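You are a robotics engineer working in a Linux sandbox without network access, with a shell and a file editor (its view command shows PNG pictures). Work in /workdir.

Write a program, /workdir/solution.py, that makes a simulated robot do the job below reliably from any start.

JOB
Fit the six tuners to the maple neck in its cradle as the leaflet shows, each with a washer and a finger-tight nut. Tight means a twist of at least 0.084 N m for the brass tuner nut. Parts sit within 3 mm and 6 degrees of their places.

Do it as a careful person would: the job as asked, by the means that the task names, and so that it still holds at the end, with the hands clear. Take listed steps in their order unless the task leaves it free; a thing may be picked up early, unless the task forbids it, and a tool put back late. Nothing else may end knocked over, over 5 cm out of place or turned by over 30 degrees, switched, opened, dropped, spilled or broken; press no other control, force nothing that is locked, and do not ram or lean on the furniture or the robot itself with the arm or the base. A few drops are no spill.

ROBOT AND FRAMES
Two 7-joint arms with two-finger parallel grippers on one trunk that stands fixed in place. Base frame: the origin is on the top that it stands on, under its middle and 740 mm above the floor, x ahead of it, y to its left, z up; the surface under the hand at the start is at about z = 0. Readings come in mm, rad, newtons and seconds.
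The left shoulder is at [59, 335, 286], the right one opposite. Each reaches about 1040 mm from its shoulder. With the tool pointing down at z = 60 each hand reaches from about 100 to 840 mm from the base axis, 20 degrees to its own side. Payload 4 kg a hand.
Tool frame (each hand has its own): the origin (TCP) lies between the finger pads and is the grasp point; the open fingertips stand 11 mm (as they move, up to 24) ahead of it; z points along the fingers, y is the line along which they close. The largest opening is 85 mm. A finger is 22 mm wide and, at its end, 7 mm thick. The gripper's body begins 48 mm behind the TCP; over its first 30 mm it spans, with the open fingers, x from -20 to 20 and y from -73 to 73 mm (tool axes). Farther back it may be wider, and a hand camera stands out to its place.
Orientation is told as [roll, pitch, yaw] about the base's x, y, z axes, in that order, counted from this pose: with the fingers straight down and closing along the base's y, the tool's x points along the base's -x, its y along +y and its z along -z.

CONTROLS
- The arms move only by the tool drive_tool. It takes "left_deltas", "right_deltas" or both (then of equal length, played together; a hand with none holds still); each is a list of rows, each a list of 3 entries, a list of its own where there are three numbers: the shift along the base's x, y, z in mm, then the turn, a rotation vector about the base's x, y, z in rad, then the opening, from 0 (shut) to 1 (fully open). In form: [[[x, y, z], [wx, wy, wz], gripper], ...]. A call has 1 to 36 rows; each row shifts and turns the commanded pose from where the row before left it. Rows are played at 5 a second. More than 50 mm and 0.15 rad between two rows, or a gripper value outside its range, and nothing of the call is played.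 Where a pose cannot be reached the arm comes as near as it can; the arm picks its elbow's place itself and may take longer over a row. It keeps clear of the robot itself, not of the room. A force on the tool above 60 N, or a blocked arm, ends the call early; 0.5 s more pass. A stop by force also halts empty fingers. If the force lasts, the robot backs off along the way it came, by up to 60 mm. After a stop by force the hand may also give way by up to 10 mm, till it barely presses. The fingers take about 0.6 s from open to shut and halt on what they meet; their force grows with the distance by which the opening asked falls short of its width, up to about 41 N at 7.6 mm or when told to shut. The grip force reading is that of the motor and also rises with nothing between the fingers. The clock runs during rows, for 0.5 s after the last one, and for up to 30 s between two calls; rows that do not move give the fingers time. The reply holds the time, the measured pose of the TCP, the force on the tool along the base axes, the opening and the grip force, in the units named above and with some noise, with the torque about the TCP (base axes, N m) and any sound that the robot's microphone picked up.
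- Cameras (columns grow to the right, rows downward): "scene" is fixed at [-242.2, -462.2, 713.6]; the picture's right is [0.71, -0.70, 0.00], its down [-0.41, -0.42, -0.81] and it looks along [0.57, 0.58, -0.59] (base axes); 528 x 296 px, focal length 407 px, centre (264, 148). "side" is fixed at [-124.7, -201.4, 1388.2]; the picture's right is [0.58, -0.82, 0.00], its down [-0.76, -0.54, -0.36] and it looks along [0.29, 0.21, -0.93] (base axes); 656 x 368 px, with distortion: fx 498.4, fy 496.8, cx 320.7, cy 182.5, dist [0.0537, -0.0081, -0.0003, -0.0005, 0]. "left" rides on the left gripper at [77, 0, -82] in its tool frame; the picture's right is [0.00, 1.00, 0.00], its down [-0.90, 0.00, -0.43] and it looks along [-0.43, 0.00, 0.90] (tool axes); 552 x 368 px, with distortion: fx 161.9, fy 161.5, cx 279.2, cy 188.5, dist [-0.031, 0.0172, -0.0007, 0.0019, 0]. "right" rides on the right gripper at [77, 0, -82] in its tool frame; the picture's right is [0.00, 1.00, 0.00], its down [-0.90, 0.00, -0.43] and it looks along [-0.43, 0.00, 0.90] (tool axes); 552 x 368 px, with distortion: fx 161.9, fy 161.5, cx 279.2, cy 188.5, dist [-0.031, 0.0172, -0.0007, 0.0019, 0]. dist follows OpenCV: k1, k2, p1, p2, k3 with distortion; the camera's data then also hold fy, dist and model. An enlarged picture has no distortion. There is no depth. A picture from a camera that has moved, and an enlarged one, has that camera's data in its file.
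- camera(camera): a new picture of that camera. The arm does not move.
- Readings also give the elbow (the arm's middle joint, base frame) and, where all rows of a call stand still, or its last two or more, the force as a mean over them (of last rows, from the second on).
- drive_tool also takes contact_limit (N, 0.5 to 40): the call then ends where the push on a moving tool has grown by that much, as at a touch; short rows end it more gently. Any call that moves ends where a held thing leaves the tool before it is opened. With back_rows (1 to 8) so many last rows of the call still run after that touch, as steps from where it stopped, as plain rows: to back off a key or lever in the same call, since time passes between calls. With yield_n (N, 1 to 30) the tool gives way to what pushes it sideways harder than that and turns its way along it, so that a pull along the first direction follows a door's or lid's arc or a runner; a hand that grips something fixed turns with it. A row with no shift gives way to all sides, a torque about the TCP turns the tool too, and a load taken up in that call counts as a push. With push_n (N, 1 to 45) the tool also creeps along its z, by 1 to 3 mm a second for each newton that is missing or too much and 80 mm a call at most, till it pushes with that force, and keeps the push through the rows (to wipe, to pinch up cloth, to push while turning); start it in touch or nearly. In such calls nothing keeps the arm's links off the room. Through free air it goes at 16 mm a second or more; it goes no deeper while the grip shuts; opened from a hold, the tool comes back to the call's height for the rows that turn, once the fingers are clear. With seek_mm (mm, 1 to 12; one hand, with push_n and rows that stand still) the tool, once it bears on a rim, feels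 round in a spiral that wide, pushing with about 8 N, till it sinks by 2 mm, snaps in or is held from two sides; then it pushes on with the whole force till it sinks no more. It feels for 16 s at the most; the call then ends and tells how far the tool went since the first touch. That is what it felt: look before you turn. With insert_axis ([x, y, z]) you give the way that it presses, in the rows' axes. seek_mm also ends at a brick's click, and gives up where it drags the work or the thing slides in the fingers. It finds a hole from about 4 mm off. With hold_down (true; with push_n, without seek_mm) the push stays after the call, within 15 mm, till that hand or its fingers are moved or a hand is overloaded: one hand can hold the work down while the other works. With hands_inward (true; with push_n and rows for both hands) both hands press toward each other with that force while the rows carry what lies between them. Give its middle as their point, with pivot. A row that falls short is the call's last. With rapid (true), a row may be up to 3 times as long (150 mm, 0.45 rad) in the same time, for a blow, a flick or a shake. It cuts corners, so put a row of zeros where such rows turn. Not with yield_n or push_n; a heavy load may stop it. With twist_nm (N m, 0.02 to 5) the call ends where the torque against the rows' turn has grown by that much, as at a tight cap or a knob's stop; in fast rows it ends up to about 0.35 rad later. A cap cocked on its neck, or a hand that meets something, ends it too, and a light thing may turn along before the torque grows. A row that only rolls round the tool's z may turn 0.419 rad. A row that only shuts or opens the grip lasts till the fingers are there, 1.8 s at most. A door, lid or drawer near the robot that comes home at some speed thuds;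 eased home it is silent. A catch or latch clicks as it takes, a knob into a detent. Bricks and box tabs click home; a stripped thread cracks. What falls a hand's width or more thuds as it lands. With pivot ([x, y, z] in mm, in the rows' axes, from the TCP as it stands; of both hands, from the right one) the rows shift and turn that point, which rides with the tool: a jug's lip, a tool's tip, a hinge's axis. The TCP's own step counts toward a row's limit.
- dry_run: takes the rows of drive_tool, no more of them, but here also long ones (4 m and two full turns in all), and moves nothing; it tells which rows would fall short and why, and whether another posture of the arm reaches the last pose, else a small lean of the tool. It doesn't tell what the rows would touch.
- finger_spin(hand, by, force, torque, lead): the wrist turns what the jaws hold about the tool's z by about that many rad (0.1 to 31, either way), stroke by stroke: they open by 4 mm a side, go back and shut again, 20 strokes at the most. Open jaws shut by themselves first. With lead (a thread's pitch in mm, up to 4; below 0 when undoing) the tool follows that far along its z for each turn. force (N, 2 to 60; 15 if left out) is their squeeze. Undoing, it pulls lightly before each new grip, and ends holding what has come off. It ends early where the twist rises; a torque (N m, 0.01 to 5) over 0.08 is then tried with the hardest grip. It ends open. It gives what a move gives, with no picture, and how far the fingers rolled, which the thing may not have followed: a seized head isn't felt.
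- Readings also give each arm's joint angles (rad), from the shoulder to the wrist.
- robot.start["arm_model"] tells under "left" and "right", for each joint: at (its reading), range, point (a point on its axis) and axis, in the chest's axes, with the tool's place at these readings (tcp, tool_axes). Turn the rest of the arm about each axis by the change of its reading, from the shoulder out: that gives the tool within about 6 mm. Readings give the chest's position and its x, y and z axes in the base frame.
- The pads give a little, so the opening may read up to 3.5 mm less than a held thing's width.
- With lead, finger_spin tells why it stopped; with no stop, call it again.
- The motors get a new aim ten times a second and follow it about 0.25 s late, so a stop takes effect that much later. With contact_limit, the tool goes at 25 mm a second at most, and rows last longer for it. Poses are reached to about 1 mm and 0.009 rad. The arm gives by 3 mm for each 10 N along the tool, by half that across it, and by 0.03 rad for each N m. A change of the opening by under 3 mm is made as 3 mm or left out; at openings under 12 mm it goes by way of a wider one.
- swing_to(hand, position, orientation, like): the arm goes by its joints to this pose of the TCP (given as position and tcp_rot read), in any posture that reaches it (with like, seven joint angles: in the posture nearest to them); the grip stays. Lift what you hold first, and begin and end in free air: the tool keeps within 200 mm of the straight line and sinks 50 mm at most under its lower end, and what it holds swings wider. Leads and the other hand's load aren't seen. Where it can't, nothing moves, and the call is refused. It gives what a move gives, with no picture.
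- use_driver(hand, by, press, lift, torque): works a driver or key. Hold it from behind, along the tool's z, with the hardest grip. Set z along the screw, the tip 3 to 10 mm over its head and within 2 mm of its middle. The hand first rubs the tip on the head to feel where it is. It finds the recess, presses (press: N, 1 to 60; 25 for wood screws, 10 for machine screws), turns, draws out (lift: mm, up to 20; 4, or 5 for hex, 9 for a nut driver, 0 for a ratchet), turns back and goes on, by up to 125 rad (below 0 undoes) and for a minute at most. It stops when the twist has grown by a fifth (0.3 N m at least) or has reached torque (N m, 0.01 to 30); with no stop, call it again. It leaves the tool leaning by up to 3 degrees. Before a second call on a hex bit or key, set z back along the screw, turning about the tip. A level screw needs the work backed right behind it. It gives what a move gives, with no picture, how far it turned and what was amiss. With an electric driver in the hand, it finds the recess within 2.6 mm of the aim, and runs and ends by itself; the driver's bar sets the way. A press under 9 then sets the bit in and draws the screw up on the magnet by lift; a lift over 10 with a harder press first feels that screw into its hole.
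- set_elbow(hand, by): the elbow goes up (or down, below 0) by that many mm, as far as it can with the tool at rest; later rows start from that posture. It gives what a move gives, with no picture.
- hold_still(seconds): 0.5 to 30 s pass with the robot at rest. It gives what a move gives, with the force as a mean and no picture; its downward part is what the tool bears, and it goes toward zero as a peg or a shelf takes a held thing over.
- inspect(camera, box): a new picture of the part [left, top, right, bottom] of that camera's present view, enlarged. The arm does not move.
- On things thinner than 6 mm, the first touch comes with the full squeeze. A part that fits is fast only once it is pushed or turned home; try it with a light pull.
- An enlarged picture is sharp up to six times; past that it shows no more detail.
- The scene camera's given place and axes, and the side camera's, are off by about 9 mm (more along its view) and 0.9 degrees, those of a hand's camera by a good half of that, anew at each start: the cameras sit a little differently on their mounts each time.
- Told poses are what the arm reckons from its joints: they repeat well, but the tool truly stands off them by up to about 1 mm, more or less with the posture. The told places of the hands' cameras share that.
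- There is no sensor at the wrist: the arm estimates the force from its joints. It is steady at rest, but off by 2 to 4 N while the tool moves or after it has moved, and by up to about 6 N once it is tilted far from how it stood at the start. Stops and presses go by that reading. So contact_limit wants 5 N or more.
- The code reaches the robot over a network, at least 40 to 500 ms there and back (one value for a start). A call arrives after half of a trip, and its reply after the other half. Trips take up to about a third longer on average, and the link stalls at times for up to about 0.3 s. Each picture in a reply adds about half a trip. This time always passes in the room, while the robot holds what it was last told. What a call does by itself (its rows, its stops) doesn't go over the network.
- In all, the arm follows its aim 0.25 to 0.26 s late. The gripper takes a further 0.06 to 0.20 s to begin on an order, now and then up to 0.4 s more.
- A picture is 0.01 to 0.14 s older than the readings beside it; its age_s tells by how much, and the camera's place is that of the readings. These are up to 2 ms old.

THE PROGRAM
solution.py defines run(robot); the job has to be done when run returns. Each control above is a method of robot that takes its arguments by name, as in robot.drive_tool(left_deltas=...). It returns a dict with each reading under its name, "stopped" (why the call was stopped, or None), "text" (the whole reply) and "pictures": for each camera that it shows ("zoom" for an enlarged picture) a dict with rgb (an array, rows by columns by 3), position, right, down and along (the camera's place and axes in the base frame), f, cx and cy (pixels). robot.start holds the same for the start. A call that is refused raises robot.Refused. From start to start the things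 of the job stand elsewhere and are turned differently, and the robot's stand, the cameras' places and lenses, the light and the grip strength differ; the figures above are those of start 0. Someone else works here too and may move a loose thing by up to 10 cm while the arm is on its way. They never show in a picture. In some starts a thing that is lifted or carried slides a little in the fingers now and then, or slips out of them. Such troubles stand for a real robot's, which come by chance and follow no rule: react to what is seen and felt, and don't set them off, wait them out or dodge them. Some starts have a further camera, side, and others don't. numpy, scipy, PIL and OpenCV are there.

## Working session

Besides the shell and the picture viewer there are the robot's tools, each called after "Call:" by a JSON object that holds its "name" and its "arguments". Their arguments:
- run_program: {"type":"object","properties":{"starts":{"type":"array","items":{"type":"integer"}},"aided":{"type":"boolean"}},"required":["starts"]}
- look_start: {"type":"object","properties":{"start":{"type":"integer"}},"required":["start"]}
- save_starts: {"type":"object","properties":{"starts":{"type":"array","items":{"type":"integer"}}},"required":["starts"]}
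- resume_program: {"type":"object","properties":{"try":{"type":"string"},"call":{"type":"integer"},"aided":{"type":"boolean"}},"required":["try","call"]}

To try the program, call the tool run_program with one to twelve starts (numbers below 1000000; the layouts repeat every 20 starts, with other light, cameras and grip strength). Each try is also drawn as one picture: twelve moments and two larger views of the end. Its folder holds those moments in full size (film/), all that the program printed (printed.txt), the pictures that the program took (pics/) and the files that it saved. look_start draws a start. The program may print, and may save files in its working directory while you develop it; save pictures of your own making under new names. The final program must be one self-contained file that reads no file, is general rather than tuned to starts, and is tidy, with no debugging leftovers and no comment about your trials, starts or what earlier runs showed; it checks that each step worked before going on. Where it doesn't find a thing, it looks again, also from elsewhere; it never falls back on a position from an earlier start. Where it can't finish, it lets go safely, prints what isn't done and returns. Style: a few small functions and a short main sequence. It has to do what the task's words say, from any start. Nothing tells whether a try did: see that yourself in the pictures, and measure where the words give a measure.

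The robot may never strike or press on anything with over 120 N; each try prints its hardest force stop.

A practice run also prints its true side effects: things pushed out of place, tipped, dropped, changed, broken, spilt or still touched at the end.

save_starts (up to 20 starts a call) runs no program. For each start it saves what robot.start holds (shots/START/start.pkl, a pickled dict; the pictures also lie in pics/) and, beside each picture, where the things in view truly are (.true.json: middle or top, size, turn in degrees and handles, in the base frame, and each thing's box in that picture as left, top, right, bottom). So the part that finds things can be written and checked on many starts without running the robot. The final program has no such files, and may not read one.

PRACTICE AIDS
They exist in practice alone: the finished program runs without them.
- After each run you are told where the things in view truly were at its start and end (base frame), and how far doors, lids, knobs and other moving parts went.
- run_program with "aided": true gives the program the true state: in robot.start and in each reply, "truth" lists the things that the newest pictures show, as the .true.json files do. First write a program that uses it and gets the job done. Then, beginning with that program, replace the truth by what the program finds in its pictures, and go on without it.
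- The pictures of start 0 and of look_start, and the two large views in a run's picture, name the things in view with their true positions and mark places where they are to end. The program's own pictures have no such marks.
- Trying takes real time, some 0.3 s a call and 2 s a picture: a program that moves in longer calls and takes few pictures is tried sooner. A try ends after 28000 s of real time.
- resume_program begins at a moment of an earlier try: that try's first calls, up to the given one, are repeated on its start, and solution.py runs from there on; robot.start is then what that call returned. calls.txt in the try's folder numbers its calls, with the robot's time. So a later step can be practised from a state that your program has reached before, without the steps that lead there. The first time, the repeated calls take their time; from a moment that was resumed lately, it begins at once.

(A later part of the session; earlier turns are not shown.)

```bash
cd /workdir; cat src/c_vision.py src/g_tuners.py
```

```text
# ---------------------------------------------------------------- seeing

FAINT = .05  # an edge this steep, in log brightness per pixel, counts half
Sighting = namedtuple('Sighting', 'score pose shape')


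def score_of(sighting):
    return sighting.score


def camera_pose(picture):
    matrix = pose(*picture['position'])
    axes = np.column_stack([picture['right'], picture['down'], picture['along']])
    matrix[:3, :3] = Rotation.from_matrix(axes).as_matrix()
    return matrix


class View:
    """An undistorted picture with the pose of its camera."""

    def __init__(self, picture, camera):
        self.camera = camera
        self.focal, self.centre = picture['f'], np.array([picture['cx'], picture['cy']]) - .5
        self.image = np.log(picture['rgb'].astype(np.float32) + 20)
        self.free = np.pad(np.ones(np.subtract(self.image.shape[:2], 6), np.uint8), 3)

    def hide(self, frame, *spans):
        """Leaves out what lies behind a box."""
        corners = self.pixels(frame, list(itertools.product(*spans))).astype(np.int32)
        cv2.fillConvexPoly(self.free, cv2.convexHull(corners), 0)

    def eye(self, frame):
        return place(inv(frame), self.camera[:3, 3])

    def pixels(self, frame, points):
        ahead = place(inv(self.camera) @ frame, points)
        return self.centre + self.focal * ahead[..., :2] / np.maximum(ahead[..., 2:], 1)

    def shows(self, pixels):
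        cells = np.clip(pixels, 0, np.subtract(self.free.shape[::-1], 1)).astype(int)
        return self.free[cells[..., 1], cells[..., 0]] > 0

    def colours(self, pixels):
        return cv2.remap(self.image, pixels.astype(np.float32), None, cv2.INTER_LINEAR,
                         borderMode=cv2.BORDER_REPLICATE)


def edge_field(view, frame, ticks):
    """Edges on the frame's xy plane, as complex numbers of twice their normal's angle."""
    fine = np.add.outer(ticks, np.array([-.25, .25]) * (ticks[1] - ticks[0])).ravel()
    pixels = view.pixels(frame, np.stack(np.meshgrid(fine, fine, 0.), -1)[:, :, 0])
    image = cv2.resize(view.colours(pixels), (len(ticks),) * 2, interpolation=cv2.INTER_AREA)
    slope = (cv2.Sobel(image, -1, 1, 0) + 1j * cv2.Sobel(image, -1, 0, 1)) / 8
    field = (slope ** 2).sum(2) * view.shows(pixels[::2, ::2])
    return ndimage.gaussian_filter(field / (abs(field) + FAINT ** 2), .7).astype(np.complex64)


def search(view, guesses, frame, reach, count=1):
    """Slides each guess (shape, pose) over the frame's xy plane; gives the best matches."""
    eye, outlines = view.eye(frame), []
    grain = max(.7, min(1.3, reach / 25))
    for shape, guess in guesses:
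        edges = place(inv(frame) @ guess, shape(view.eye(guess)))
        outlines.append((eye + (edges - eye) * eye[2] / (eye[2] - edges[..., 2:]))[..., :2])
    size = fft.next_fast_len(2 * int((reach + max(abs(o).max() for o in outlines)) / grain) + 4)
    ticks = (np.arange(size) - size // 2) * grain
    field = fft.fft2(edge_field(view, frame, ticks))
    best, winner = np.zeros((size, size)), np.zeros((size, size), int)
    for index, outline in enumerate(outlines):
        stamp = np.zeros((size, size), np.complex64)
        cells = np.round(outline[:, 0] / grain).astype(int)
        normal = (outline[:, 1] - outline[:, 0]) @ [1j, -1]
        np.add.at(stamp, (cells[:, 1], cells[:, 0]), (normal / abs(normal)) ** 2 / len(cells))
        score = fft.ifft2(field * fft.fft2(stamp).conj()).real
        winner[score > best] = index
        best = np.maximum(best, score)
    best[np.hypot(*np.meshgrid(ticks, ticks)) > reach] = 0
    rows, columns = np.nonzero((best == ndimage.maximum_filter(best, int(12 / grain))) & (best > 0))
    found = []
    for i in np.argsort(-best[rows, columns])[:count]:
        shape, guess = guesses[winner[rows[i], columns[i]]]
        shift = frame[:3, :2] @ ticks[[columns[i], rows[i]]]
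        found.append(Sighting(best[rows[i], columns[i]], moved(guess, shift), shape))
    return found


def nearby_edges(view, pixels, blur):
    """For each edge of a shape: its normal, the way to the picture's edge and how clear that is."""
    along = pixels[:, 1] - pixels[:, 0]
    along /= norm(along, axis=1, keepdims=True) + 1e-9
    normal = along[:, ::-1] * [-1, 1]
    steps = np.arange(-np.ceil(3 * blur) - 1, np.ceil(3 * blur) + 1.1, .5)
    across = pixels[:, :1] + normal[:, None] * steps[:, None]
    profiles = np.array([view.colours(across + k * along[:, None]) for k in (-1.5, 0, 1.5)])
    slope = ((profiles[:, :, 2:] - profiles[:, :, :-2]).mean(0) ** 2).sum(2)
    askew = ((profiles[2] - profiles[0])[:, 2:-2] ** 2).sum(2)
    peak = (slope[:, 1:-1] >= slope[:, :-2]) & (slope[:, 1:-1] > slope[:, 2:])
    strength = slope[:, 1:-1] / (slope[:, 1:-1] + askew / 4 + FAINT ** 2)
    weight = peak * strength ** 2 * np.exp(-.5 * (steps[2:-2] / blur) ** 2)
    offset = weight @ steps[2:-2] / (weight.sum(1) + 1e-9)
    return normal, offset, weight.max(1) * view.shows(pixels[:, 0])


def fit(view, shape, start, spread, slack=1.5):
    """Refines a pose; spread tells how far x, y, z, yaw, pitch and roll may be off."""
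    change, probes = np.zeros(6), np.diag([.1, .1, .1, .001, .001, .001])
    middle = place(start, shape(view.eye(start))[:, 0].mean(0))
    scale = view.focal / norm(middle - view.camera[:3, 3])
    sharp = max(1., .2 * scale)
    for blur in np.r_[np.geomspace(max(slack * scale, sharp), sharp, 8), [sharp] * 3]:
        frame = start @ pose(*change)
        edges = shape(view.eye(frame))
        pixels = view.pixels(frame, edges)
        normal, offset, weight = nearby_edges(view, pixels, blur)
        shifts = [view.pixels(start @ pose(*change + p), edges[:, 0]) - pixels[:, 0] for p in probes]
        slopes = (np.array(shifts) * normal).sum(2).T / probes.diagonal() * spread
        weighted = slopes.T * weight / blur ** 2
        change = spread * np.linalg.solve(weighted @ slopes + np.eye(6), weighted @ (
            offset + slopes @ (change / np.maximum(spread, 1e-9))))
    score = weight.sum() / max(view.shows(pixels[:, 0]).sum(), .6 * len(weight))
    return Sighting(score, start @ pose(*change), shape)



# ---------------------------------------------------------------- tuners

POST_OPENING = 26.
POST_GRIPS = [tool((0, 0, 13 + 11 * abs(np.sin(tilt * DEG))), heading, tilt * DEG)
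              for heading in HEADINGS for tilt in (0, 9, -9, 15, -15, 21, -21, 27, -27, 33, -33)]
SEATING_GRIPS = [grip for grip in POST_GRIPS if np.cos(yaw_of(grip)) < .3]  # the camera sees the key
RESTS = (12, 0, 90, 0), (12, 0, 100, 0), (-9, 0, -90, -6.5), (-9, 0, -107, -4), (0, -90, 0, 0), (0, -100, 0, 0)
FALLEN = [(fallen_shape(side, face), resting(side, *angles)) for side in (TREBLE, BASS) for face, *angles in RESTS]
NUDGES = [(0, 0), (.6, 0), (0, .7), (0, -.7), (-.7, 0), (.8, .8), (.8, -.8), (-.8, .8), (-.8, -.8), (1.4, 0)]


def stands_at(tuner, goal):
    """Whether a sighting shows the tuner upright at goal."""
    ends = [(0, 0, 0), (0, 0, 45), (35, 0, 0)]
    return tuner.score > .5 and norm(place(tuner.pose, ends) - place(goal, ends), axis=1).max() < 3.3


def sight_tuner(view, shape, guess):
    """A closer look at a tuner that may lean."""
    leans = [(0, 0), (.25, 0), (-.25, 0), (0, .25), (0, -.25)]
    found = [find(view, shape, [guess @ pose(0, 0, 12, 0, *by) @ pose(z=-12)], 9, FREELY) for by in leans]
    return max(found, key=lambda seen: seen.score - .15 * lean(inv(guess) @ seen.pose))


def sight_held(view, shape, guess):
    """A look at a tuner in the fingers, which may have slid."""
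    kept, slid = find(view, shape, [guess], 9, UPRIGHT), sight_tuner(view, shape, guess)
    return slid if slid.score > kept.score + .06 else kept


def spot_tuners(view, point, reach, least):
    """Tuners near point, standing or fallen, on the mat or on something."""
    found, standing = [], [(body, resting(side, 0, 0, 0)) for body, side in BODIES.items()]
    for rests, floor in itertools.product((standing, FALLEN[:4] + FALLEN[6:10], FALLEN[4:6] + FALLEN[10:]), (0, 15)):
        level = pose(*point[:2], floor)
        guesses = [(shape, guess @ rest) for shape, rest in rests for guess in turned(level, range(0, 360, 6))]
        for match in search(view, guesses, moved(level, UP * 10), reach, 3):
            if match.shape not in BODIES:
                found.append(fit(view, match.shape, match.pose, FREELY))
            elif floor:
                found.append(sight_tuner(view, TUNERS[BODIES[match.shape]], match.pose))
            else:
                seen = fit(view, TUNERS[BODIES[match.shape]], match.pose, ON_MAT)
                found.append(seen._replace(score=seen.score + .06))
    return distinct(found, least)


def count_tuners(bench, near):
    """Checks which pockets are filled, and looks for the tuners that are missing."""
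    def is_new(seen):
        known = [tuner.pose for tuner in bench.loose] + list(bench.seated.values())
        return all(apart(seen.pose @ pose(*MIDDLE), tuner @ pose(*MIDDLE)) > 18 for tuner in known)

    bench.left.opening = FULL
    view = look(bench.left, bench.nest[:3, 3], 130, 170)
    nest = find(view, nest_shape, [bench.nest], 9, ON_MAT)
    if nest.score > .4:
        bench.nest = nest.pose
    bench.seated = {key: pocket for key, pocket in pockets(bench).items()
                    if stands_at(sight_tuner(view, TUNERS[key[0]], pocket), pocket)}
    print('count: nest %.2f' % nest.score, list(bench.seated), len(bench.loose))  #D
    while len(bench.seated) + len(bench.loose) < 6:
        tuner = hunt(bench, near, spot_tuners, is_new)
        filled = {key: pocket for key, pocket in pockets(bench).items()
                  if tuner.shape is TUNERS[key[0]] and stands_at(tuner, pocket)}
        bench.seated.update(filled)
        bench.loose += [] if filled else [tuner]


def pockets(bench):
    return {key: bench.nest @ seat for key, seat in SEATS.items()}


def take_tuner(arm, tuner, grip):
    """Grips the tuner by its post; gives its pose in the hand."""
    arm.opening = POST_OPENING
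    arm.bench.use(arm).travel(moved(tuner.pose @ grip, UP * 45))
    on_mat = abs(tuner.pose[2, 3]) + lean(tuner.pose) < .01
    seen = find(arm.view(place(tuner.pose, MIDDLE), 90), tuner.shape, [tuner.pose], 12, ON_MAT if on_mat else NEARLY)
    print('   pick %.2f' % seen.score, six(inv(tuner.pose) @ seen.pose))  #D
    if seen.score < .3:
        raise Trouble('a tuner is not where it was')
    goal = seen.pose @ grip
    arm.move(moved(goal, UP * 36))
    if arm.drive(straight(arm.aim, goal, 4 if on_mat else 1.4), contact_limit=10) and arm.pose[2, 3] > goal[2, 3] + 5:
        raise Trouble('the fingers met something beside a tuner')
    held = inv(arm.pose) @ seen.pose
    arm.grip(0)
    print('   width', arm.width)  #D
    if not 3.5 < arm.width < 11:
        raise Trouble('the fingers missed a tuner')
    return held


def seat_tuner(arm, shape, held, pocket):
    """Carries the tuner to its pocket and lowers it in."""
    bench, aim = arm.bench, pocket
    arm.travel(moved(pocket @ inv(held), UP * 12))
    for nudge in NUDGES:
        view = arm.view(pocket[:3, 3], 130)
        seen = sight_held(view, shape, arm.pose @ held)
        nest = find(view, nest_shape, [bench.nest])
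        print('   in hand %.2f' % seen.score, six(inv(arm.pose @ held) @ seen.pose), 'nest %.2f' % nest.score, six(inv(bench.nest) @ nest.pose)[:3])  #D
        if seen.score < .28:
            raise Trouble('a tuner has slid in the fingers')
        held = inv(arm.pose) @ seen.pose
        if nest.score > .4:
            aim = nest.pose @ inv(bench.nest) @ pocket
        arm.move(aim @ pose(*nudge, 9) @ inv(held))
        short = arm.feel(aim @ pose(*nudge, -2) @ inv(held))
        print('   short %.1f' % short)  #D
        if short < 4.8:
            break
        arm.rise(6)
    else:
        raise Trouble('a tuner does not go into its pocket')
    arm.grip(POST_OPENING)
    arm.rise(45)
    seen = sight_tuner(arm.view(place(pocket, MIDDLE), 90), shape, aim)
    print('   set %.2f' % seen.score, six(inv(aim) @ seen.pose))  #D
    if not stands_at(seen, aim):
        raise Trouble('a tuner does not stand in its pocket')


def fetch(bench, tuner):
    """Grabs a tuner by its housing, any way round, and leaves it where there is more room."""
    housing = pose(*place(tuner.pose, (2, 0, 5.5)))
    grips = [moved(grip, UP * -17) for grip in POST_GRIPS]
    roomy = [spot for spot in bench.bare_spots(housing[:3, 3]) if norm((spot - bench.left.shoulder)[:2]) > 270]
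    chosen = plan(bench, housing, grips, [pose(*spot[:2], 22, yaw) for spot in roomy for yaw in HEADINGS[::3]])
    if not chosen:
        raise Trouble('a tuner is out of reach')
    arm, grip, goal = chosen
    print('fetch', six(tuner.pose), arm.side, tsix(housing @ grip), '->', tsix(goal @ grip))  #D
    arm.opening = 42
    bench.use(arm).travel(moved(housing @ grip, UP * 45))
    arm.feel(housing @ grip)
    arm.grip(0)
    arm.travel(moved(goal @ grip, UP * 20))
    arm.feel(moved(goal @ grip, UP * -15))
    arm.grip(50)
    arm.rise(45)


def restand(bench, tuner, grips, goals):
    """Stands the tuner at one of the goals on the mat."""
    chosen = plan(bench, tuner.pose, grips, goals)
    if not chosen:
        return fetch(bench, tuner)
    arm, grip, goal = chosen
    print('restand', six(tuner.pose), arm.side, tsix(tuner.pose @ grip), '->', tsix(goal @ grip))  #D
    aim = goal @ inv(take_tuner(arm, tuner, grip))
    arm.travel(moved(aim, UP * 12))
    print('   short %.1f' % arm.feel(moved(aim, UP * -6)))  #D
    arm.feel(moved(aim, UP * -6))  #F
    arm.grip(POST_OPENING)
    arm.rise(45)


def set_upright(bench, tuner):
    """Takes a fallen tuner across its post, and tips it up till it drops onto its base."""
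    post = tuner.pose[:3, 2]
    bearing = np.arctan2(post[1], post[0])
    grips = [inv(tuner.pose) @ tool(place(tuner.pose, (0, 0, 16 + 11 * np.cos(tilt))) + UP * (11 * np.sin(tilt) - 7),
                                    bearing + np.pi * (way < 0), way * tilt)
             for tilt in np.arange(0, 61, 10) * DEG for way in (1, -1)]
    tipped = pose(pitch=15 * DEG - lean(tuner.pose)) @ pose(yaw=-bearing) @ tuner.pose
    tipped[:3, 3] = UP * 3
    spots = bench.bare_spots(tuner.pose[:3, 3])
    restand(bench, tuner, grips, [pose(*spot, bearing + yaw) @ tipped for spot in spots[::2] for yaw in HEADINGS[::2]])


def stopovers(bench, goals):
    """Places on the mat from which a tuner can be taken to one of the goals."""
    seatings = [(arm, grip) for grip in sorted(SEATING_GRIPS, key=lambda grip: abs(tilt_of(grip)))
                for arm in bench.arms if any(arm.may_reach(goal @ grip) for goal in goals)][:8]
    stops = [pose(*spot, yaw) for spot in bench.bare_spots(bench.nest[:3, 3])[:60] for yaw in HEADINGS[::4]]
    return [stop for stop in stops if sum(arm.may_reach(stop @ grip) for arm, grip in seatings) > len(seatings) / 2]


def fit_tuner(bench, tuner):
    """Takes the tuner to a pocket, or else to where it can be gripped better."""
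    if tuner.shape not in TUNERS.values():
        return set_upright(bench, tuner)
    free = {key: pocket for key, pocket in pockets(bench).items()
            if tuner.shape is TUNERS[key[0]] and key not in bench.seated}
    chosen = plan(bench, tuner.pose, SEATING_GRIPS, free.values())
    if not chosen:
        return restand(bench, tuner, POST_GRIPS, stopovers(bench, free.values()))
    arm, grip, pocket = chosen
    print('tuner', six(tuner.pose)[:4], arm.side, tsix(grip)[3:5], six(pocket)[:4])  #D
    seat_tuner(arm, tuner.shape, take_tuner(arm, tuner, grip), pocket)
    bench.seated.update({key: pocket for key in free if free[key] is pocket})


def fit_tuners(bench):
    count_tuners(bench, bench.nest[:3, 3])
    for _ in range(18):
        if len(bench.seated) == 6:
            return
        bench.loose.sort(key=lambda tuner: (tuner.shape in TUNERS.values(), apart(tuner.pose, bench.nest)))
        succeeds(fit_tuner, bench, bench.loose.pop(0))
        if len(bench.seated) + len(bench.loose) < 6 or not bench.loose:
            count_tuners(bench, bench.latest.aim[:3, 3])
    raise Trouble('a tuner cannot be brought into its pocket')
```

```bash
cd /workdir; cat src/h_neck.py src/i_rings.py src/j_main.py
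```

```text
# ---------------------------------------------------------------- the neck

NECK_LIFT = 80.  # the headstock's face is this high while the neck is carried
IN_HANDS = np.array([2, 2, 2, .01, .01, .01])


def neck_grip(y, heading, tilt):
    width, depth = (74, 11) if y > -90 else (48, 6)
    return tool((0, y, 11 * abs(np.sin(tilt * DEG)) - depth), heading * DEG, tilt * DEG, width)


HEAD_GRIPS = [neck_grip(-21, -90, tilt) for tilt in range(-15, 16, 5)] + [
    neck_grip(y, -90, tilt) for y in range(-110, -201, -30) for tilt in range(20, 36, 5)]
HEEL_GRIPS = [neck_grip(y, heading, tilt)
              for y in range(-440, -279, 40) for heading in (90, -90) for tilt in range(-24, 25, 12)]


def lifted(neck):
    return moved(neck, UP * (NECK_LIFT - neck[2, 3]))


def cradled(nest):
    """The neck's pose in the cradle."""
    return nest @ pose(0, 1.5, 19.5)


def plan_neck(bench):
    """A grip for each hand, with which both can take the neck all the way."""
    stops = [bench.neck, *straight(lifted(bench.neck), lifted(cradled(bench.nest)), 60), cradled(bench.nest)]

    def cost(grips):
        head, heel = grips
        return (heel[1, 3] - 2 * head[1, 3]) / 100 + 2 * abs(tilt_of(head)) + 3 * abs(tilt_of(heel))

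    def works(grips):
        head, heel = (place(grip, HULL[:, :3]) for grip in grips)
        if (norm(head[:, None] - heel, axis=2) - HULL[:, 3:] - HULL[:, 3]).min() < 45:
            return False
        return not any(arm.strain(stop @ grip) for stop in stops for arm, grip in zip(bench.arms, grips))

    grips = cheapest(itertools.product(HEAD_GRIPS, HEEL_GRIPS), cost, works)
    if grips is None:
        raise Trouble('the neck is out of reach')
    return grips


def carry(bench, neck, goal, stride=25., **options):
    """Moves both hands so that the neck between them goes from its pose to goal."""
    way = straight(neck, goal, stride)
    return bench.drive({arm: [step @ inv(neck) @ arm.aim for step in way] for arm in bench.arms}, **options)


def both_grip(bench, opening):
    for arm in bench.arms:
        arm.opening = opening
    bench.drive({arm: [arm.aim] for arm in bench.arms})


def sight_neck(bench):
    """Finds the neck on the mat afresh, since it may have been moved."""
    head = find_again(bench, 'neck', head_shape, pose(*bench.neck[:2, 3], 14.5), 200)
    view = look(bench.left, place(head, (0, -120, 0)), 200, 330, 0.)
    seen = fit(view, neck_shape, find(view, head_shape, [head]).pose, ON_MAT)
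    print('neck %.2f' % seen.score, six(seen.pose), six(inv(bench.neck) @ seen.pose))  #D
    bench.neck = seen.pose


def aim_at_posts(bench, grip):
    """Looks at the nest as the left hand will stand over it; gives the neck's goal."""
    left = bench.use(bench.left)
    left.travel(lifted(cradled(bench.nest)) @ grip)
    nest = find(left.view(bench.nest[:3, 3], 170), nest_shape, [bench.nest])
    print('   nest %.2f' % nest.score, six(inv(bench.nest) @ nest.pose))  #D
    return cradled(nest.pose if nest.score > .35 else bench.nest)


def take_neck(bench, grips):
    """Grips the neck with both hands; gives its pose in the left one."""
    left, hands = bench.left, dict(zip(bench.arms, grips))
    for arm, grip in hands.items():
        arm.opening = FULL
        arm.travel(moved(bench.neck @ grip, UP * 45))
    seen = find(left.view(place(bench.neck, (0, -20, 0)), 170), head_shape, [bench.neck])
    print('   neck near %.2f' % seen.score, six(inv(bench.neck) @ seen.pose))  #D
    if seen.score < .5:
        raise Trouble('the neck is not where it was')
    for arm, grip in hands.items():
        arm.move(moved(seen.pose @ grip, UP * 30))
    bench.shift(hands, UP * -30, 5, contact_limit=10)
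    if max(arm.miss(seen.pose @ grip) for arm, grip in hands.items()) > 4:
        raise Trouble('the fingers met something beside the neck')
    held = inv(left.pose) @ seen.pose
    both_grip(bench, 0)
    print('   widths', left.width, bench.right.width)  #D
    if not all(38 < arm.width < 80 for arm in hands):
        raise Trouble('the fingers missed the neck')
    return held


def lower_neck(bench, held, goal):
    """Lowers the held neck over the posts; tells whether it went all the way."""
    left = bench.left
    for height, stop in ((NECK_LIFT - goal[2, 3], 20), (20, -4)):
        seen = find(left.view(place(goal, (0, 0, height)), 150), head_shape, [left.pose @ held], 9, IN_HANDS)
        print('   in hand %.2f' % seen.score, six(inv(left.pose @ held) @ seen.pose))  #D
        if seen.score < .4:
            raise Trouble('the neck has slid in the fingers')
        held = inv(left.pose) @ seen.pose
        carry(bench, left.aim @ held, moved(goal, UP * (height - 3)))
        carry(bench, moved(goal, UP * (height - 3)), moved(goal, UP * stop), 1.5, contact_limit=12)
        print('   down', six(inv(goal) @ left.pose @ held))  #D
        if (left.pose @ held - goal)[2, 3] > max(stop, 0) + 2.5:
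            carry(bench, left.aim @ held, lifted(left.aim @ held), 5)
            return False
    return True


def move_neck(bench):
    sight_neck(bench)
    left, grips = bench.left, plan_neck(bench)
    print('   grips', tsix(grips[0]), tsix(grips[1]))  #D
    goal = aim_at_posts(bench, grips[0])
    held = take_neck(bench, grips)
    origin = left.aim @ held
    carry(bench, origin, lifted(origin))
    carry(bench, lifted(origin), lifted(goal))
    if not any(lower_neck(bench, held, goal @ pose(*nudge)) for nudge in NUDGES[:5]):
        carry(bench, left.aim @ held, lifted(origin))
        raise Trouble('the neck does not go over the posts')
    both_grip(bench, FULL)
    bench.shift(bench.arms, UP * 60)
    bench.neck = goal


def fit_neck(bench):
    for _ in range(4):
        if succeeds(move_neck, bench):
            break
        fit_tuners(bench)
    else:
        raise Trouble('the neck cannot be brought into the cradle')
    goal = cradled(bench.nest)
    seen = find(look(bench.left, goal[:3, 3], 150, 170), posts_shape, [goal], 9, IN_HANDS)
    print('   set %.2f' % seen.score, six(inv(goal) @ seen.pose))  #D
    if seen.score < .3 or norm((seen.pose - goal)[:3, 3]) > 4:
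        raise Trouble('the neck does not lie in the cradle')
    bench.neck = moved(goal, (seen.pose - goal)[:3, 3])


# ---------------------------------------------------------------- washers and nuts

Kind = namedtuple('Kind', 'name shape size peg seat release depth play least')
WASHERS = Kind('washer', washer_shape, 16., (-21, 0), 1.6, 5.4, 4.5, 2., .3)  # heights are those of the top face
NUTS = Kind('nut', nut_shape, 13., (21, 4.4), 7.6, 14., 5.5, 11., .36)
POST_TOP = 19.5  # above the headstock's face
TILTS = np.array([0, 4, -4, 8, -8, 12, -12, 16, -16, 21, -21]) * DEG
IN_FINGERS = np.array([2, 1, .3, .03, .01, .003])
ANY_HEIGHT = np.array([2, 2, 6, .1, 0, 0])
ON_POST = np.array([.5, .5, 1, .2, 0, 0])


def pegs(bench, kind):
    x, z = kind.peg
    return [bench.rack @ pose(x, y, z) for y in range(-100, 101, 40)]


def foot_of(neck, hole):
    """The place where a post leaves the headstock."""
    return pose(*place(neck, (*hole, 0)))


def sight_posts(bench, view):
    """The neck as this picture shows it."""
    seen = find(view, posts_shape, [bench.neck], 4)
    print('   neck %.2f' % seen.score, six(inv(bench.neck) @ seen.pose)[:3])  #D
    return seen.pose if seen.score > .25 else bench.neck


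def sight_on_post(arm, kind, hole):
    """A look at the washer or nut on a post."""
    view = arm.view(place(arm.bench.neck, (*hole, 8)), 90)
    foot = foot_of(sight_posts(arm.bench, view), hole)
    heights, turns = ((0, 2.5, 5, 7.5), (0, 20, 40)) if kind is NUTS else ((0, 4, 8), (0,))
    seen = max((fit(view, kind.shape, foot @ pose(0, 0, kind.seat + z, turn * DEG), ON_POST, 1)
                for z in heights for turn in turns), key=score_of)
    print('   %s on post %.2f' % (kind.name, seen.score), six(inv(foot @ pose(z=kind.seat)) @ seen.pose)[:4])  #D
    return seen, seen.pose[2, 3] - foot[2, 3] - kind.seat


def take_ring(arm, kind, ring, grip):
    """Picks a washer or a nut up; gives its pose in the hand."""
    arm.opening = kind.size + 11
    arm.bench.use(arm).travel(moved(ring @ grip, UP * 22))
    seen = find(arm.view(ring[:3, 3], 70), kind.shape, [ring], 9, ON_MAT)
    print('   pick %.2f' % seen.score, six(inv(ring) @ seen.pose)[:4])  #D
    if seen.score < .45:
        raise Trouble(f'a {kind.name} is not where it was')
    goal = seen.pose @ grip
    arm.move(moved(goal, UP * 12))
    arm.feel(goal)
    held = inv(arm.pose) @ seen.pose
    arm.grip(0)
    print('   width', arm.width, six(inv(grip) @ inv(held))[:3])  #D
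    if abs(arm.width - kind.size) > 3.5:
        raise Trouble(f'the fingers missed a {kind.name}')
    return held


def put_ring(arm, kind, held, goal):
    """Lowers a held washer or nut over its post, down to goal, and lets go."""
    bench = arm.bench
    hover = POST_TOP + 13 + kind.seat - kind.release
    arm.travel(moved(goal @ inv(held), UP * hover))
    for nudge in NUDGES[:5]:
        view = arm.view(place(goal, (0, 0, 15)), 110)
        seen = find(view, kind.shape, [arm.pose @ held], 6, IN_FINGERS)
        print('   in hand %.2f' % seen.score, six(inv(arm.pose @ held) @ seen.pose)[:3])  #D
        if seen.score < .4:
            raise Trouble(f'a {kind.name} has slid in the fingers')
        held = inv(arm.pose) @ seen.pose
        aim = moved(goal, (sight_posts(bench, view) - bench.neck)[:3, 3]) @ pose(*nudge) @ inv(held)
        arm.move(moved(aim, UP * (hover - 10)))
        short = arm.feel(aim)
        print('   short %.1f' % short)  #D
        if short < 4.5:
            arm.grip(kind.size + 8)
            arm.rise(25)
            return
        arm.move(moved(aim, UP * hover))
    raise Trouble(f'a {kind.name} does not go over its post')


def move_ring(bench, kind, ring, hole):
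    foot = foot_of(bench.neck, hole)
    grips = [tool((0, 0, -kind.depth), heading, tilt, kind.size) for heading in HEADINGS[::4] for tilt in TILTS]
    chosen = plan(bench, ring, grips, [foot @ pose(0, 0, kind.release, heading) for heading in HEADINGS])
    if not chosen:
        raise Trouble(f'a {kind.name} is out of reach')
    arm, grip, goal = chosen
    print(kind.name, hole, arm.side, tsix(grip)[3:5], six(goal)[:4], bench.robot.n, bench.readings['t'])  #D
    put_ring(arm, kind, take_ring(arm, kind, ring, grip), goal)
    if not is_on_post(arm, kind, hole):
        raise Trouble(f'a {kind.name} is not to be seen on its post')


def is_on_post(arm, kind, hole):
    seen, gap = sight_on_post(arm, kind, hole)
    return seen.score > kind.least and gap < kind.play


def look_at_post(bench, hole):
    """Brings the left hand's camera to where it has a clear view of a post."""
    arm, foot = bench.left, foot_of(bench.neck, hole)
    stands = [foot @ tool((0, 0, 30), heading, tilt) for tilt in TILTS for heading in HEADINGS]
    stand = cheapest(stands, lambda stand: abs(tilt_of(stand)) + .1 * np.cos(arm.polar(stand)[3]), arm.may_reach)
    if stand is None:
        raise Trouble('a post cannot be looked at')
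    arm.opening = 40
    bench.use(arm).travel(stand)
    return arm


def find_stray(bench, kind, near):
    """Looks for a washer or a nut that is not where it should be."""
    def spot(view, point, reach, least):
        found = [fit(view, kind.shape, match.pose, ANY_HEIGHT) for z in (4, 19, 42)
                 for match in search(view, [(kind.shape, guess) for guess in turned(pose(*point[:2], z), range(0, 60, 10))],
                                     pose(*point[:2], z), reach, 8)]
        return distinct(found, least + .1, 12)

    def is_new(seen):
        known = [ring for rings in bench.spares.values() for ring in rings] + [foot_of(bench.neck, hole) for hole in HOLES]
        return all(apart(seen.pose, ring) > 9 for ring in known)

    return hunt(bench, near, spot, is_new, 90).pose


def fit_ring(bench, kind, hole):
    """Brings a washer or a nut onto the post in this hole."""
    for _ in range(4):
        if succeeds(move_ring, bench, kind, bench.spares[kind].pop(0), hole):
            return
        near = bench.latest.aim[:3, 3]
        if is_on_post(look_at_post(bench, hole), kind, hole):
            return
        bench.spares[kind].insert(0, find_stray(bench, kind, near))
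    raise Trouble(f'a {kind.name} cannot be brought onto its post')


def fit_washers(bench):
    bench.rack = find_again(bench, 'rack', rack_shape, bench.rack, 330)
    bench.spares = {kind: pegs(bench, kind) for kind in (WASHERS, NUTS)}
    for hole in HOLES:
        fit_ring(bench, WASHERS, hole)


# ---------------------------------------------------------------- tightening

SIXTH = 60 * DEG
PITCH = 1.


class Spanner:
    """A hand that works a nut. It swings clockwise about the post, from its start through its stroke."""

    def __init__(self, arm, seat, heading, tilt, stroke):
        self.arm, self.seat, self.stroke, self.angle = arm, seat, stroke, 0.
        self.start = tool((0, 0, -4.8), heading, tilt, NUTS.size)

    def at(self, angle, sink=0.):
        return self.seat @ pose(z=-sink, yaw=-angle) @ self.start

    def way(self, a, b, sink=0.):
        shares = np.linspace(0, 1, int(abs(b - a) / .4) + 2)[1:]
        return [self.at(a + share * (b - a), share * sink) for share in shares]

    def fits(self):
        way = self.way(0, self.stroke)
        return not any(map(self.arm.strain, way)) and self.arm.reaches(self.at(0), then=way)

    def rise(self):
        self.arm.opening = NUTS.size + 8
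        self.arm.bench.use(self.arm).travel(self.at(self.angle, -25))

    def straddle(self, nut):
        """Goes down with the open jaws square to the nut's flats."""
        self.angle = (yaw_of(self.start) - yaw_of(nut)) % SIXTH
        self.arm.move(self.at(self.angle, -18))
        if self.arm.feel(self.at(self.angle)) > 2.5:
            raise Trouble('the jaws do not go down round a nut')

    def turn(self, by, opening):
        """Turns the nut on, as far as the stroke allows; gives the jaws' width."""
        end = min(self.angle + by, self.stroke)
        way = self.way(self.angle, end, .3 + PITCH * (end - self.angle) / (2 * np.pi))
        self.arm.opening, self.angle = opening, end
        if self.arm.drive([self.arm.aim] + way, rapid=True, twist_nm=.9):
            raise Trouble('the hand is held up at a nut')
        print('     stroke', self.arm.width, self.arm.reading('finger_force'), self.arm.reading('torque')[2], '%.1f' % (self.arm.pose - self.at(end))[2, 3])  #D
        return self.arm.width

    def back(self):
        """Opens and swings back by whole sixths, to the next pair of flats."""
        begin = (self.angle + 1e-6) % SIXTH
        self.arm.opening = NUTS.size + 8
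        self.arm.drive([self.arm.aim] + self.way(self.angle, begin), rapid=True)
        self.arm.settle(self.at(begin))
        self.angle = begin

    def run_down(self, turns):
        """Spins the nut with a light grip, by so many turns or till the jaws slip on it."""
        for _ in range(int(turns * 2 * np.pi / self.stroke) + 1):
            width = self.turn(self.stroke, NUTS.size - 3)
            self.back()
            if abs(width - NUTS.size) > .9:
                return

    def snug(self):
        """Turns on with the full grip. The nut is tight once its corners force the jaws apart."""
        narrowest = np.inf
        for _ in range(8):
            if self.angle > self.stroke - .01:
                self.back()
                narrowest = np.inf
            if narrowest == np.inf:
                self.arm.grip(0)
                narrowest = self.arm.width
            width = self.turn(20 * DEG, 0)
            if narrowest > NUTS.size - 1.5 and width > narrowest + .9:
                return True
            narrowest = min(narrowest, width)
        return False


def spanner_for(bench, seat):
    """The most upright hand that can work a nut, with its longest stroke."""
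    for tilt, sixths, arm, heading in itertools.product(TILTS, (4, 3, 2, 1), bench.arms, HEADINGS):
        spanner = Spanner(arm, seat, heading, tilt, sixths * SIXTH)
        if not arm.strain(spanner.at(0)) and spanner.fits():
            return spanner
    raise Trouble('a nut is out of reach')


def tighten(bench, hole):
    spanner = spanner_for(bench, foot_of(bench.neck, hole) @ pose(z=NUTS.seat))
    print('  tighten', spanner.arm.side, tsix(spanner.start)[3:5], round(spanner.stroke / DEG))  #D
    tight = False
    for _ in range(8):
        spanner.rise()
        nut, gap = sight_on_post(spanner.arm, NUTS, hole)
        if tight and gap < 1.5:
            return
        spanner.seat = pose(*nut.pose[:2, 3], spanner.seat[2, 3])
        spanner.straddle(nut.pose)
        if gap > 1.2:
            spanner.run_down(gap / PITCH)
        else:
            tight = spanner.snug()
            spanner.arm.grip(NUTS.size + 8)
    raise Trouble('a nut does not get tight')


def fit_nuts(bench):
    for hole in HOLES:
        fit_ring(bench, NUTS, hole)
        if not any(succeeds(tighten, bench, hole) for _ in range(3)):
            raise Trouble('a nut cannot be tightened')


# ---------------------------------------------------------------- the job

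def get_ready(bench):
    for arm in bench.arms[::-1]:
        for distance in (330, 400, 470):
            arm.park(distance)
            if arm.calibrate():
                break
        else:
            raise Trouble(f'the {arm.side} camera does not show the fingers')
    survey(bench)


def run(robot):
    bench = Bench(robot)
    steps = [('finding the parts', get_ready), ('the tuners', fit_tuners), ('the neck', fit_neck),
             ('the washers', fit_washers), ('the nuts', fit_nuts)]
    while steps and succeeds(steps[0][1], bench):
        save(bench, steps[0][1].__name__)  #D
        steps.pop(0)
    for arm in bench.arms:
        with suppress(Trouble):
            arm.park()
    print('Not done: ' + ', '.join(name for name, _ in steps) if steps else 'All six tuners are fitted.')
```

```bash
cd /workdir; cat dev/hooks.py dev/build.py dev/sub.py dev/short.sh dev/core.py dev/show.py dev/e10.py dev/e11.py | cut -c1-220
```

```text
# ---- dev hooks
import pickle, time
np.set_printoptions(precision=2,suppress=True,linewidth=170)
LOG=[]; T0=time.time()
def six(T):
    r,p,y=Rotation.from_matrix(T[:3,:3]).as_euler('xyz')/DEG
    return np.r_[T[:3,3],y,p,r]
def tsix(T): return six(T@FLIP)
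class Spy:
    def __init__(s,robot): s.r=robot; s.start=robot.start; s.Refused=robot.Refused; s.n=0; s.calls=[]
    def __getattr__(s,name):
        def call(**kw):
            s.n+=1
            try: r=getattr(s.r,name)(**kw)
            except s.Refused as e: print(f'#{s.n} {name} REFUSED',e); raise
            s.calls.append((name,kw,r))
            extra=[l for l in r['text'].split('\n') if not l.startswith(('left_','right_','chest','t:','left joints','right joints'))]
            if name=='dry_run':
                if 'every row' not in r['text']: print(f'#{s.n} dry',r['text'].split('(row')[-1][:60])
            elif name!='inspect' and (VERBOSE or any('changed by as much' not in e for e in extra)):
                hs=[h for h in('left','right') if h+'_deltas' in kw or kw.get('hand')==h] or ['left','right']
                print(f'#{s.n} {name}',{k:(len(v) if 'deltas' in k else v) for k,v in kw.items()},'t',r.get('t'),*[(h[0],r[h+'_position'],r[h+'_tcp_rot'],'F',r[h+'_force'],'T',r[h+'_torque'],'w',r[h+'_gripper_width'],r[h
            return r
        return call
VERBOSE=False
_view=Arm.view
def _v(self,point,size):
    v=_view(self,point,size); v.n=self.bench.robot.n; v.tool=self.pose; v.width=self.width; v.fits=[]; LOG.append(v); return v
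Arm.view=_v
_fit=fit
def fit(view,shape,start,spread,*a,**k):
    s=_fit(view,shape,start,spread,*a,**k)
    if hasattr(view,'fits'): view.fits.append((s.score,s.pose,shape(view.eye(s.pose)),shape.__qualname__.split('.')[0],start))
    return s
def dump(spy):
    out=[dict(n=v.n,rgb=np.round(np.exp(v.image)-20).astype('u1'),camera=v.camera,f=v.focal,cx=v.centre[0]+.5,cy=v.centre[1]+.5,free=np.packbits(v.free,1),tool=v.tool,width=v.width,fits=v.fits) for v in LOG]
    pickle.dump(out,open('views.pkl','wb'))
    pickle.dump([(n,k,{a:b for a,b in r.items() if a!='pictures'}) for n,k,r in spy.calls],open('calls.pkl','wb'))
main=run
def run(robot):
    import sys,io
    spy=Spy(robot); t=time.time(); OUT=sys.stdout; sys.stdout=BUF=io.StringIO()
    try: main(spy)
    except Exception:
        import traceback; print(' | '.join(l.strip().split(', in ')[-1] for l in traceback.format_exc().split('\n') if l.startswith('  File') or l[:1].strip()))
    dump(spy); sys.stdout=OUT; txt=BUF.getvalue(); open('log.txt','w').write(txt); print(*[l[:170] for l in txt.split('\n') if l[:2] in('Se','No','Al','Tr')][-6:],sep='\n'); print('real',round(time.time()-t),'calls',spy.
import base64
def save(b,name):
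    b.robot.hold_still(seconds=.5)
    st=dict(call=b.robot.n+BASE,nest=b.nest,neck=b.neck,rack=b.rack,seated=b.seated,leaflet=b.leaflet,extra=getattr(b,'extra',None),spares={k.name:v for k,v in b.spares.items()},
        loose=[(t.score,t.pose,1 if t.shape is TUNERS[1] else -1) for t in b.loose],
        arms=[dict(side=a.side,model=a.model,joints=a.joints,home=a.home,shoulder=a.shoulder,mount=a.mount,aim=a.aim,opening=a.opening,outward=a.outward,lens={k:(v.shape if k=='rgb' else v) for k,v in a.lens.items()}) fo
    pickle.dump(st,open(f'state_{name}.pkl','wb')); print('saved',name,'call',st['call'])
BASE=0
def restore(robot):
    global BASE
    st=pickle.loads(base64.b64decode(STATE)); BASE=st['call']
    b=Bench.__new__(Bench); b.robot=robot; b.readings=robot.start
    for k in('nest','neck','rack','seated','leaflet','extra'): setattr(b,k,st[k])
    b.loose=[Sighting(s,p,TUNERS[d]) for s,p,d in st['loose']]
    b.spares={k:st['spares'][k.name] for k in(WASHERS,NUTS) if k.name in st.get('spares',{})}
    arms=[]
    for d in st['arms']:
        a=Arm.__new__(Arm); a.__dict__.update(OLD[d['side']]); a.__dict__.update(d); a.bench=b; a.lens['rgb']=np.zeros(a.lens['rgb'],'u1'); arms.append(a)
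    b.left,b.right=b.arms=tuple(arms); b.latest=b.left
    return b
OLD={'left': {'model': {'at': [-0.23213, 0.25918, -0.73286, 1.68704, 0.18099, 1.26519, 2.60298], 'range': [[-3.05433, 3.05433], [-2.19911, 2.19911], [-3.05433, 3.05433], [0.03491, 2.53073], [-3.05433, 3.05433], [-2.04204
for _d in OLD.values(): _d['joints']=np.array(_d['joints']); _d['home']=np.array(_d['home'])
import glob,sys,base64,pickle
def text(extra=(),final=False):
    out=''.join(open(f).read() for f in sorted(glob.glob('/workdir/src/*.py')))
    keep,drop=('  #F','  #D') if final else ('  #D','  #F')
    out='\n'.join(l[:-4] if l.endswith(keep) else l for l in out.split('\n') if not l.endswith(drop))
    for f in extra:
        if f.endswith('.pkl'):
            raw=open(f,'rb').read(); out+='\nSTATE=%r\n'%base64.b64encode(raw); print('resume at call',pickle.loads(raw)['call'])
        else: out+='\n'+open(f).read()
    return out
if __name__=='__main__':
    open('/workdir/solution.py','w').write((text(final=True) if sys.argv[1:]==['final'] else text(sys.argv[1:])).rstrip()+'\n')
def sub(f,*pairs):
    p=f'/workdir/src/{f}.py'; s=open(p).read()
    for a,b in pairs:
        assert s.count(a)==1,(f,a,s.count(a)); s=s.replace(a,b)
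    open(p,'w').write(s)
def between(f,a,b,new):
    p=f'/workdir/src/{f}.py'; s=open(p).read()
    i=s.index(a); j=s.index(b,i) if b else len(s)
    open(p,'w').write(s[:i]+new+s[j:])
grep -v '^#.*grew' runs/$1/log.txt | sed 's/  */ /g' | awk '/^ stroke/{printf "%s;", $0; next} /^ /{printf "%s |", $0; next} {print ""; printf "%s", $0}' | sed 's/ stroke//g' | cut -c1-${2:-900}
import sys; sys.path.insert(0,'/workdir/dev')
import build as _b, pickle, json, glob, time
exec(compile(_b.text(),'solution','exec'),globals())
from mont import mont
np.set_printoptions(precision=2,suppress=True,linewidth=170)
def six(T):
    r,p,y=Rotation.from_matrix(T[:3,:3]).as_euler('xyz')/DEG
    return np.r_[T[:3,3],y,p,r]
def rgb(view): return np.clip(np.exp(view.image)-20,0,255).astype('u1')
def draw(view,sights,scale=1.5,text='',gamma=.8):
    im=(255*(rgb(view)[...,::-1]/255)**gamma).astype('u1')
    im=cv2.resize(im,None,fx=scale,fy=scale,interpolation=cv2.INTER_CUBIC)
    for s in sights:
        px=view.pixels(s.pose,s.shape(view.eye(s.pose)))[:,0]
        for u in px:
            if abs(u).max()<3000: cv2.circle(im,tuple(int(a) for a in ((u+.5)*scale-.5)*16),16,(0,0,255),-1,cv2.LINE_AA,4)
        u=px.mean(0)*scale
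        if abs(u).max()<3000: cv2.putText(im,'%.2f'%s.score,(int(u[0]),int(u[1])),0,.45,(255,255,0),1)
    cv2.putText(im,text,(3,14),0,.45,(0,255,255),1)
    return im
def views(run):
    out=[]
    for d in pickle.load(open(f'/workdir/runs/{run}/views.pkl','rb')):
        v=View(d,d['camera']); hide_hand(v,d['tool'],d['width']); v.n=d['n']; v.tool=d['tool']; v.width=d['width']; v.fits=d['fits']; out.append(v)
    return out
def overlay(v,least=.3,scale=1.):
    S=[Sighting(s,p,(lambda e:lambda eye:e)(e)) for s,p,e,name,st in v.fits if s>least]
    im=draw(v,S,scale,'#%d'%v.n)
    c=cv2.findContours(cv2.resize(v.free,None,fx=scale,fy=scale,interpolation=0),cv2.RETR_LIST,cv2.CHAIN_APPROX_SIMPLE)[0]; cv2.drawContours(im,c,-1,(255,128,0),1)
    return im
from core import *
# show.py RUN cols scale least [call numbers or a-b]
run=sys.argv[1]; sel=set()
for a in sys.argv[5:]:
    sel|=set(range(int(a.split('-')[0]),int(a.split('-')[-1])+1))
mont([overlay(v,float(sys.argv[4]),float(sys.argv[3])) for v in views(run) if not sel or v.n in sel],'/workdir/view/a.png',int(sys.argv[2]),1)
def main(robot):
    global VERBOSE
    b=restore(robot); VERBOSE=False
    for a in b.arms: a.aim=a.pose; a.opening=max(a.width,12)
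    a=b.right
    def truth():
        w=[d for d in b.readings['truth'] if 'washer' in d['name'] and d['centre'][1]>250]
        return [(d['centre'],d['tilt']) for d in w]
    N=b.neck; W=pose(248,327,N[2,3]+1.6)
    def see(W):
        v=a.view(W[:3,3],110); s=find(v,washer_shape,[W],16,np.array([3,3,0,0,0,0])); n=find(v,posts_shape,[N],4)
        print('see %.2f %.2f'%(s.score,n.score),place(inv(n.pose),s.pose[:3,3]),s.pose[:2,3],truth())
        return s.pose,n.pose
    H=0.
    def above(W,h=25): a.opening=40; a.travel(tool(W[:3,3]+UP*h,H,0,40))
    def push(W,q,sink=3.,G=6.):
        p=W[:3,3]-UP*1.6; q=np.r_[q[:2],p[2]]; d=np.array([1.,0,0])
        a.opening=G; a.move(tool(p-20*d+UP*27,H,0,G)); a.grip(G); a.move(tool(p-20*d+UP*8,H,0,G))
        a.drive(straight(a.aim,tool(p-20*d-UP*sink,H,0,G),2)); print('  pressed',a.pose[:3,3]-tool(p,H,0,G)[:3,3],a.reading('force'),a.width)
        a.drive(straight(a.aim,tool(q-17*d-UP*sink,H,0,G),3)); print('  at',a.pose[:3,3]-tool(q,H,0,G)[:3,3],a.pose[:2,3],a.reading('force'))
        a.drive([moved(a.aim,-5*d),moved(a.aim,-5*d+UP*12)])
        W=pose(*q[:2],p[2]+1.6); above(W); return W
    W=pose(289.6,326.7,N[2,3]+1.6); above(W); W,n=see(W)
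    for e in (None,3,2,1.5,1):
        if e: W=push(W,place(n,(36.8-e,-21,0))); W,n=see(W)
        w=place(inv(n),W[:3,3]); print('e',36.8-w[0])
        if w[0]>37.5: break
        g=tool(place(n,(36.8+11.5,w[1],1.6-9.)),H,0,16)
        a.opening=27; a.move(moved(g,UP*33)); a.move(moved(g,UP*17)); print('  short',a.feel(g),(a.pose-g)[:3,3],a.reading('force'))
        a.grip(0); print('  width',a.width,a.reading('finger_force'),truth())
        if a.width>5:
            a.rise(15); print('  lifted',a.width,truth()); a.view(W[:3,3]+UP*15,70); a.move(g,3)
        a.grip(27); a.rise(33); above(W); W,n=see(W)
        if truth()[0][0][2]<30: break
def main(robot):
    b=Bench(robot)
    for step in (get_ready,fit_tuners,fit_neck):
        if not succeeds(step,b): print('Not done',step.__name__); return
        save(b,step.__name__)
    b.rack=find_again(b,'rack',rack_shape,b.rack,330)
    b.spares={kind:pegs(b,kind) for kind in (WASHERS,NUTS)}
    save(b,'rack')
    rng=np.random.default_rng(int(b.nest[0,3]*1000))
    for kind in (WASHERS,NUTS):
        for ring,hole in zip(b.spares[kind],HOLES):
            foot=foot_of(b.neck,hole)
            grips=[tool((0,0,-kind.depth),heading,tilt,kind.size) for heading in HEADINGS[::4] for tilt in TILTS]
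            try:
                arm,grip,goal=plan(b,ring,grips,[foot@pose(0,0,kind.release,heading) for heading in HEADINGS])
                held=take_ring(arm,kind,ring,grip)
                path=arm.way(arm.aim,moved(goal@inv(held),UP*(POST_TOP+13+kind.seat-kind.release)))[:36]
                rows=arm.rows(path); k=rng.integers(1,len(rows))
                for r in rows[k:]: r[2]=40/85
                b.readings=robot.drive_tool(**{arm.side+'_deltas':rows}); arm.opening=40; arm.aim=arm.pose
                print('drop',kind.name,k,len(rows),path[k][:3,3])
            except Trouble as t: print('Setback',t); let_go(b)
    b.spares={kind:[] for kind in (WASHERS,NUTS)}
    b.left.opening=FULL
    for dx,dy in itertools.product((0,130),(40,-90,-220,-350)):
        with suppress(Trouble): look(b.left,place(b.nest,(dx,dy,-10)),200,240)
    save(b,'dropped')
    with suppress(Trouble): look(b.left,place(b.nest,(60,-120,-10)),275,600)
    T=[d for d in b.readings['truth'] if 'washer' in d['name'] or 'nut' in d['name']]
    for d in T: print('TRUTH',d['name'][-3:],d['centre'],d['tilt'],place(inv(b.nest),d['centre'])[:2].round())
    for d in T:
        if abs(d['centre'][0]-250)<300:
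            with suppress(Trouble): look(b.left,np.array(d['centre'],float),90+max(0,d['centre'][2]-20),90)
```

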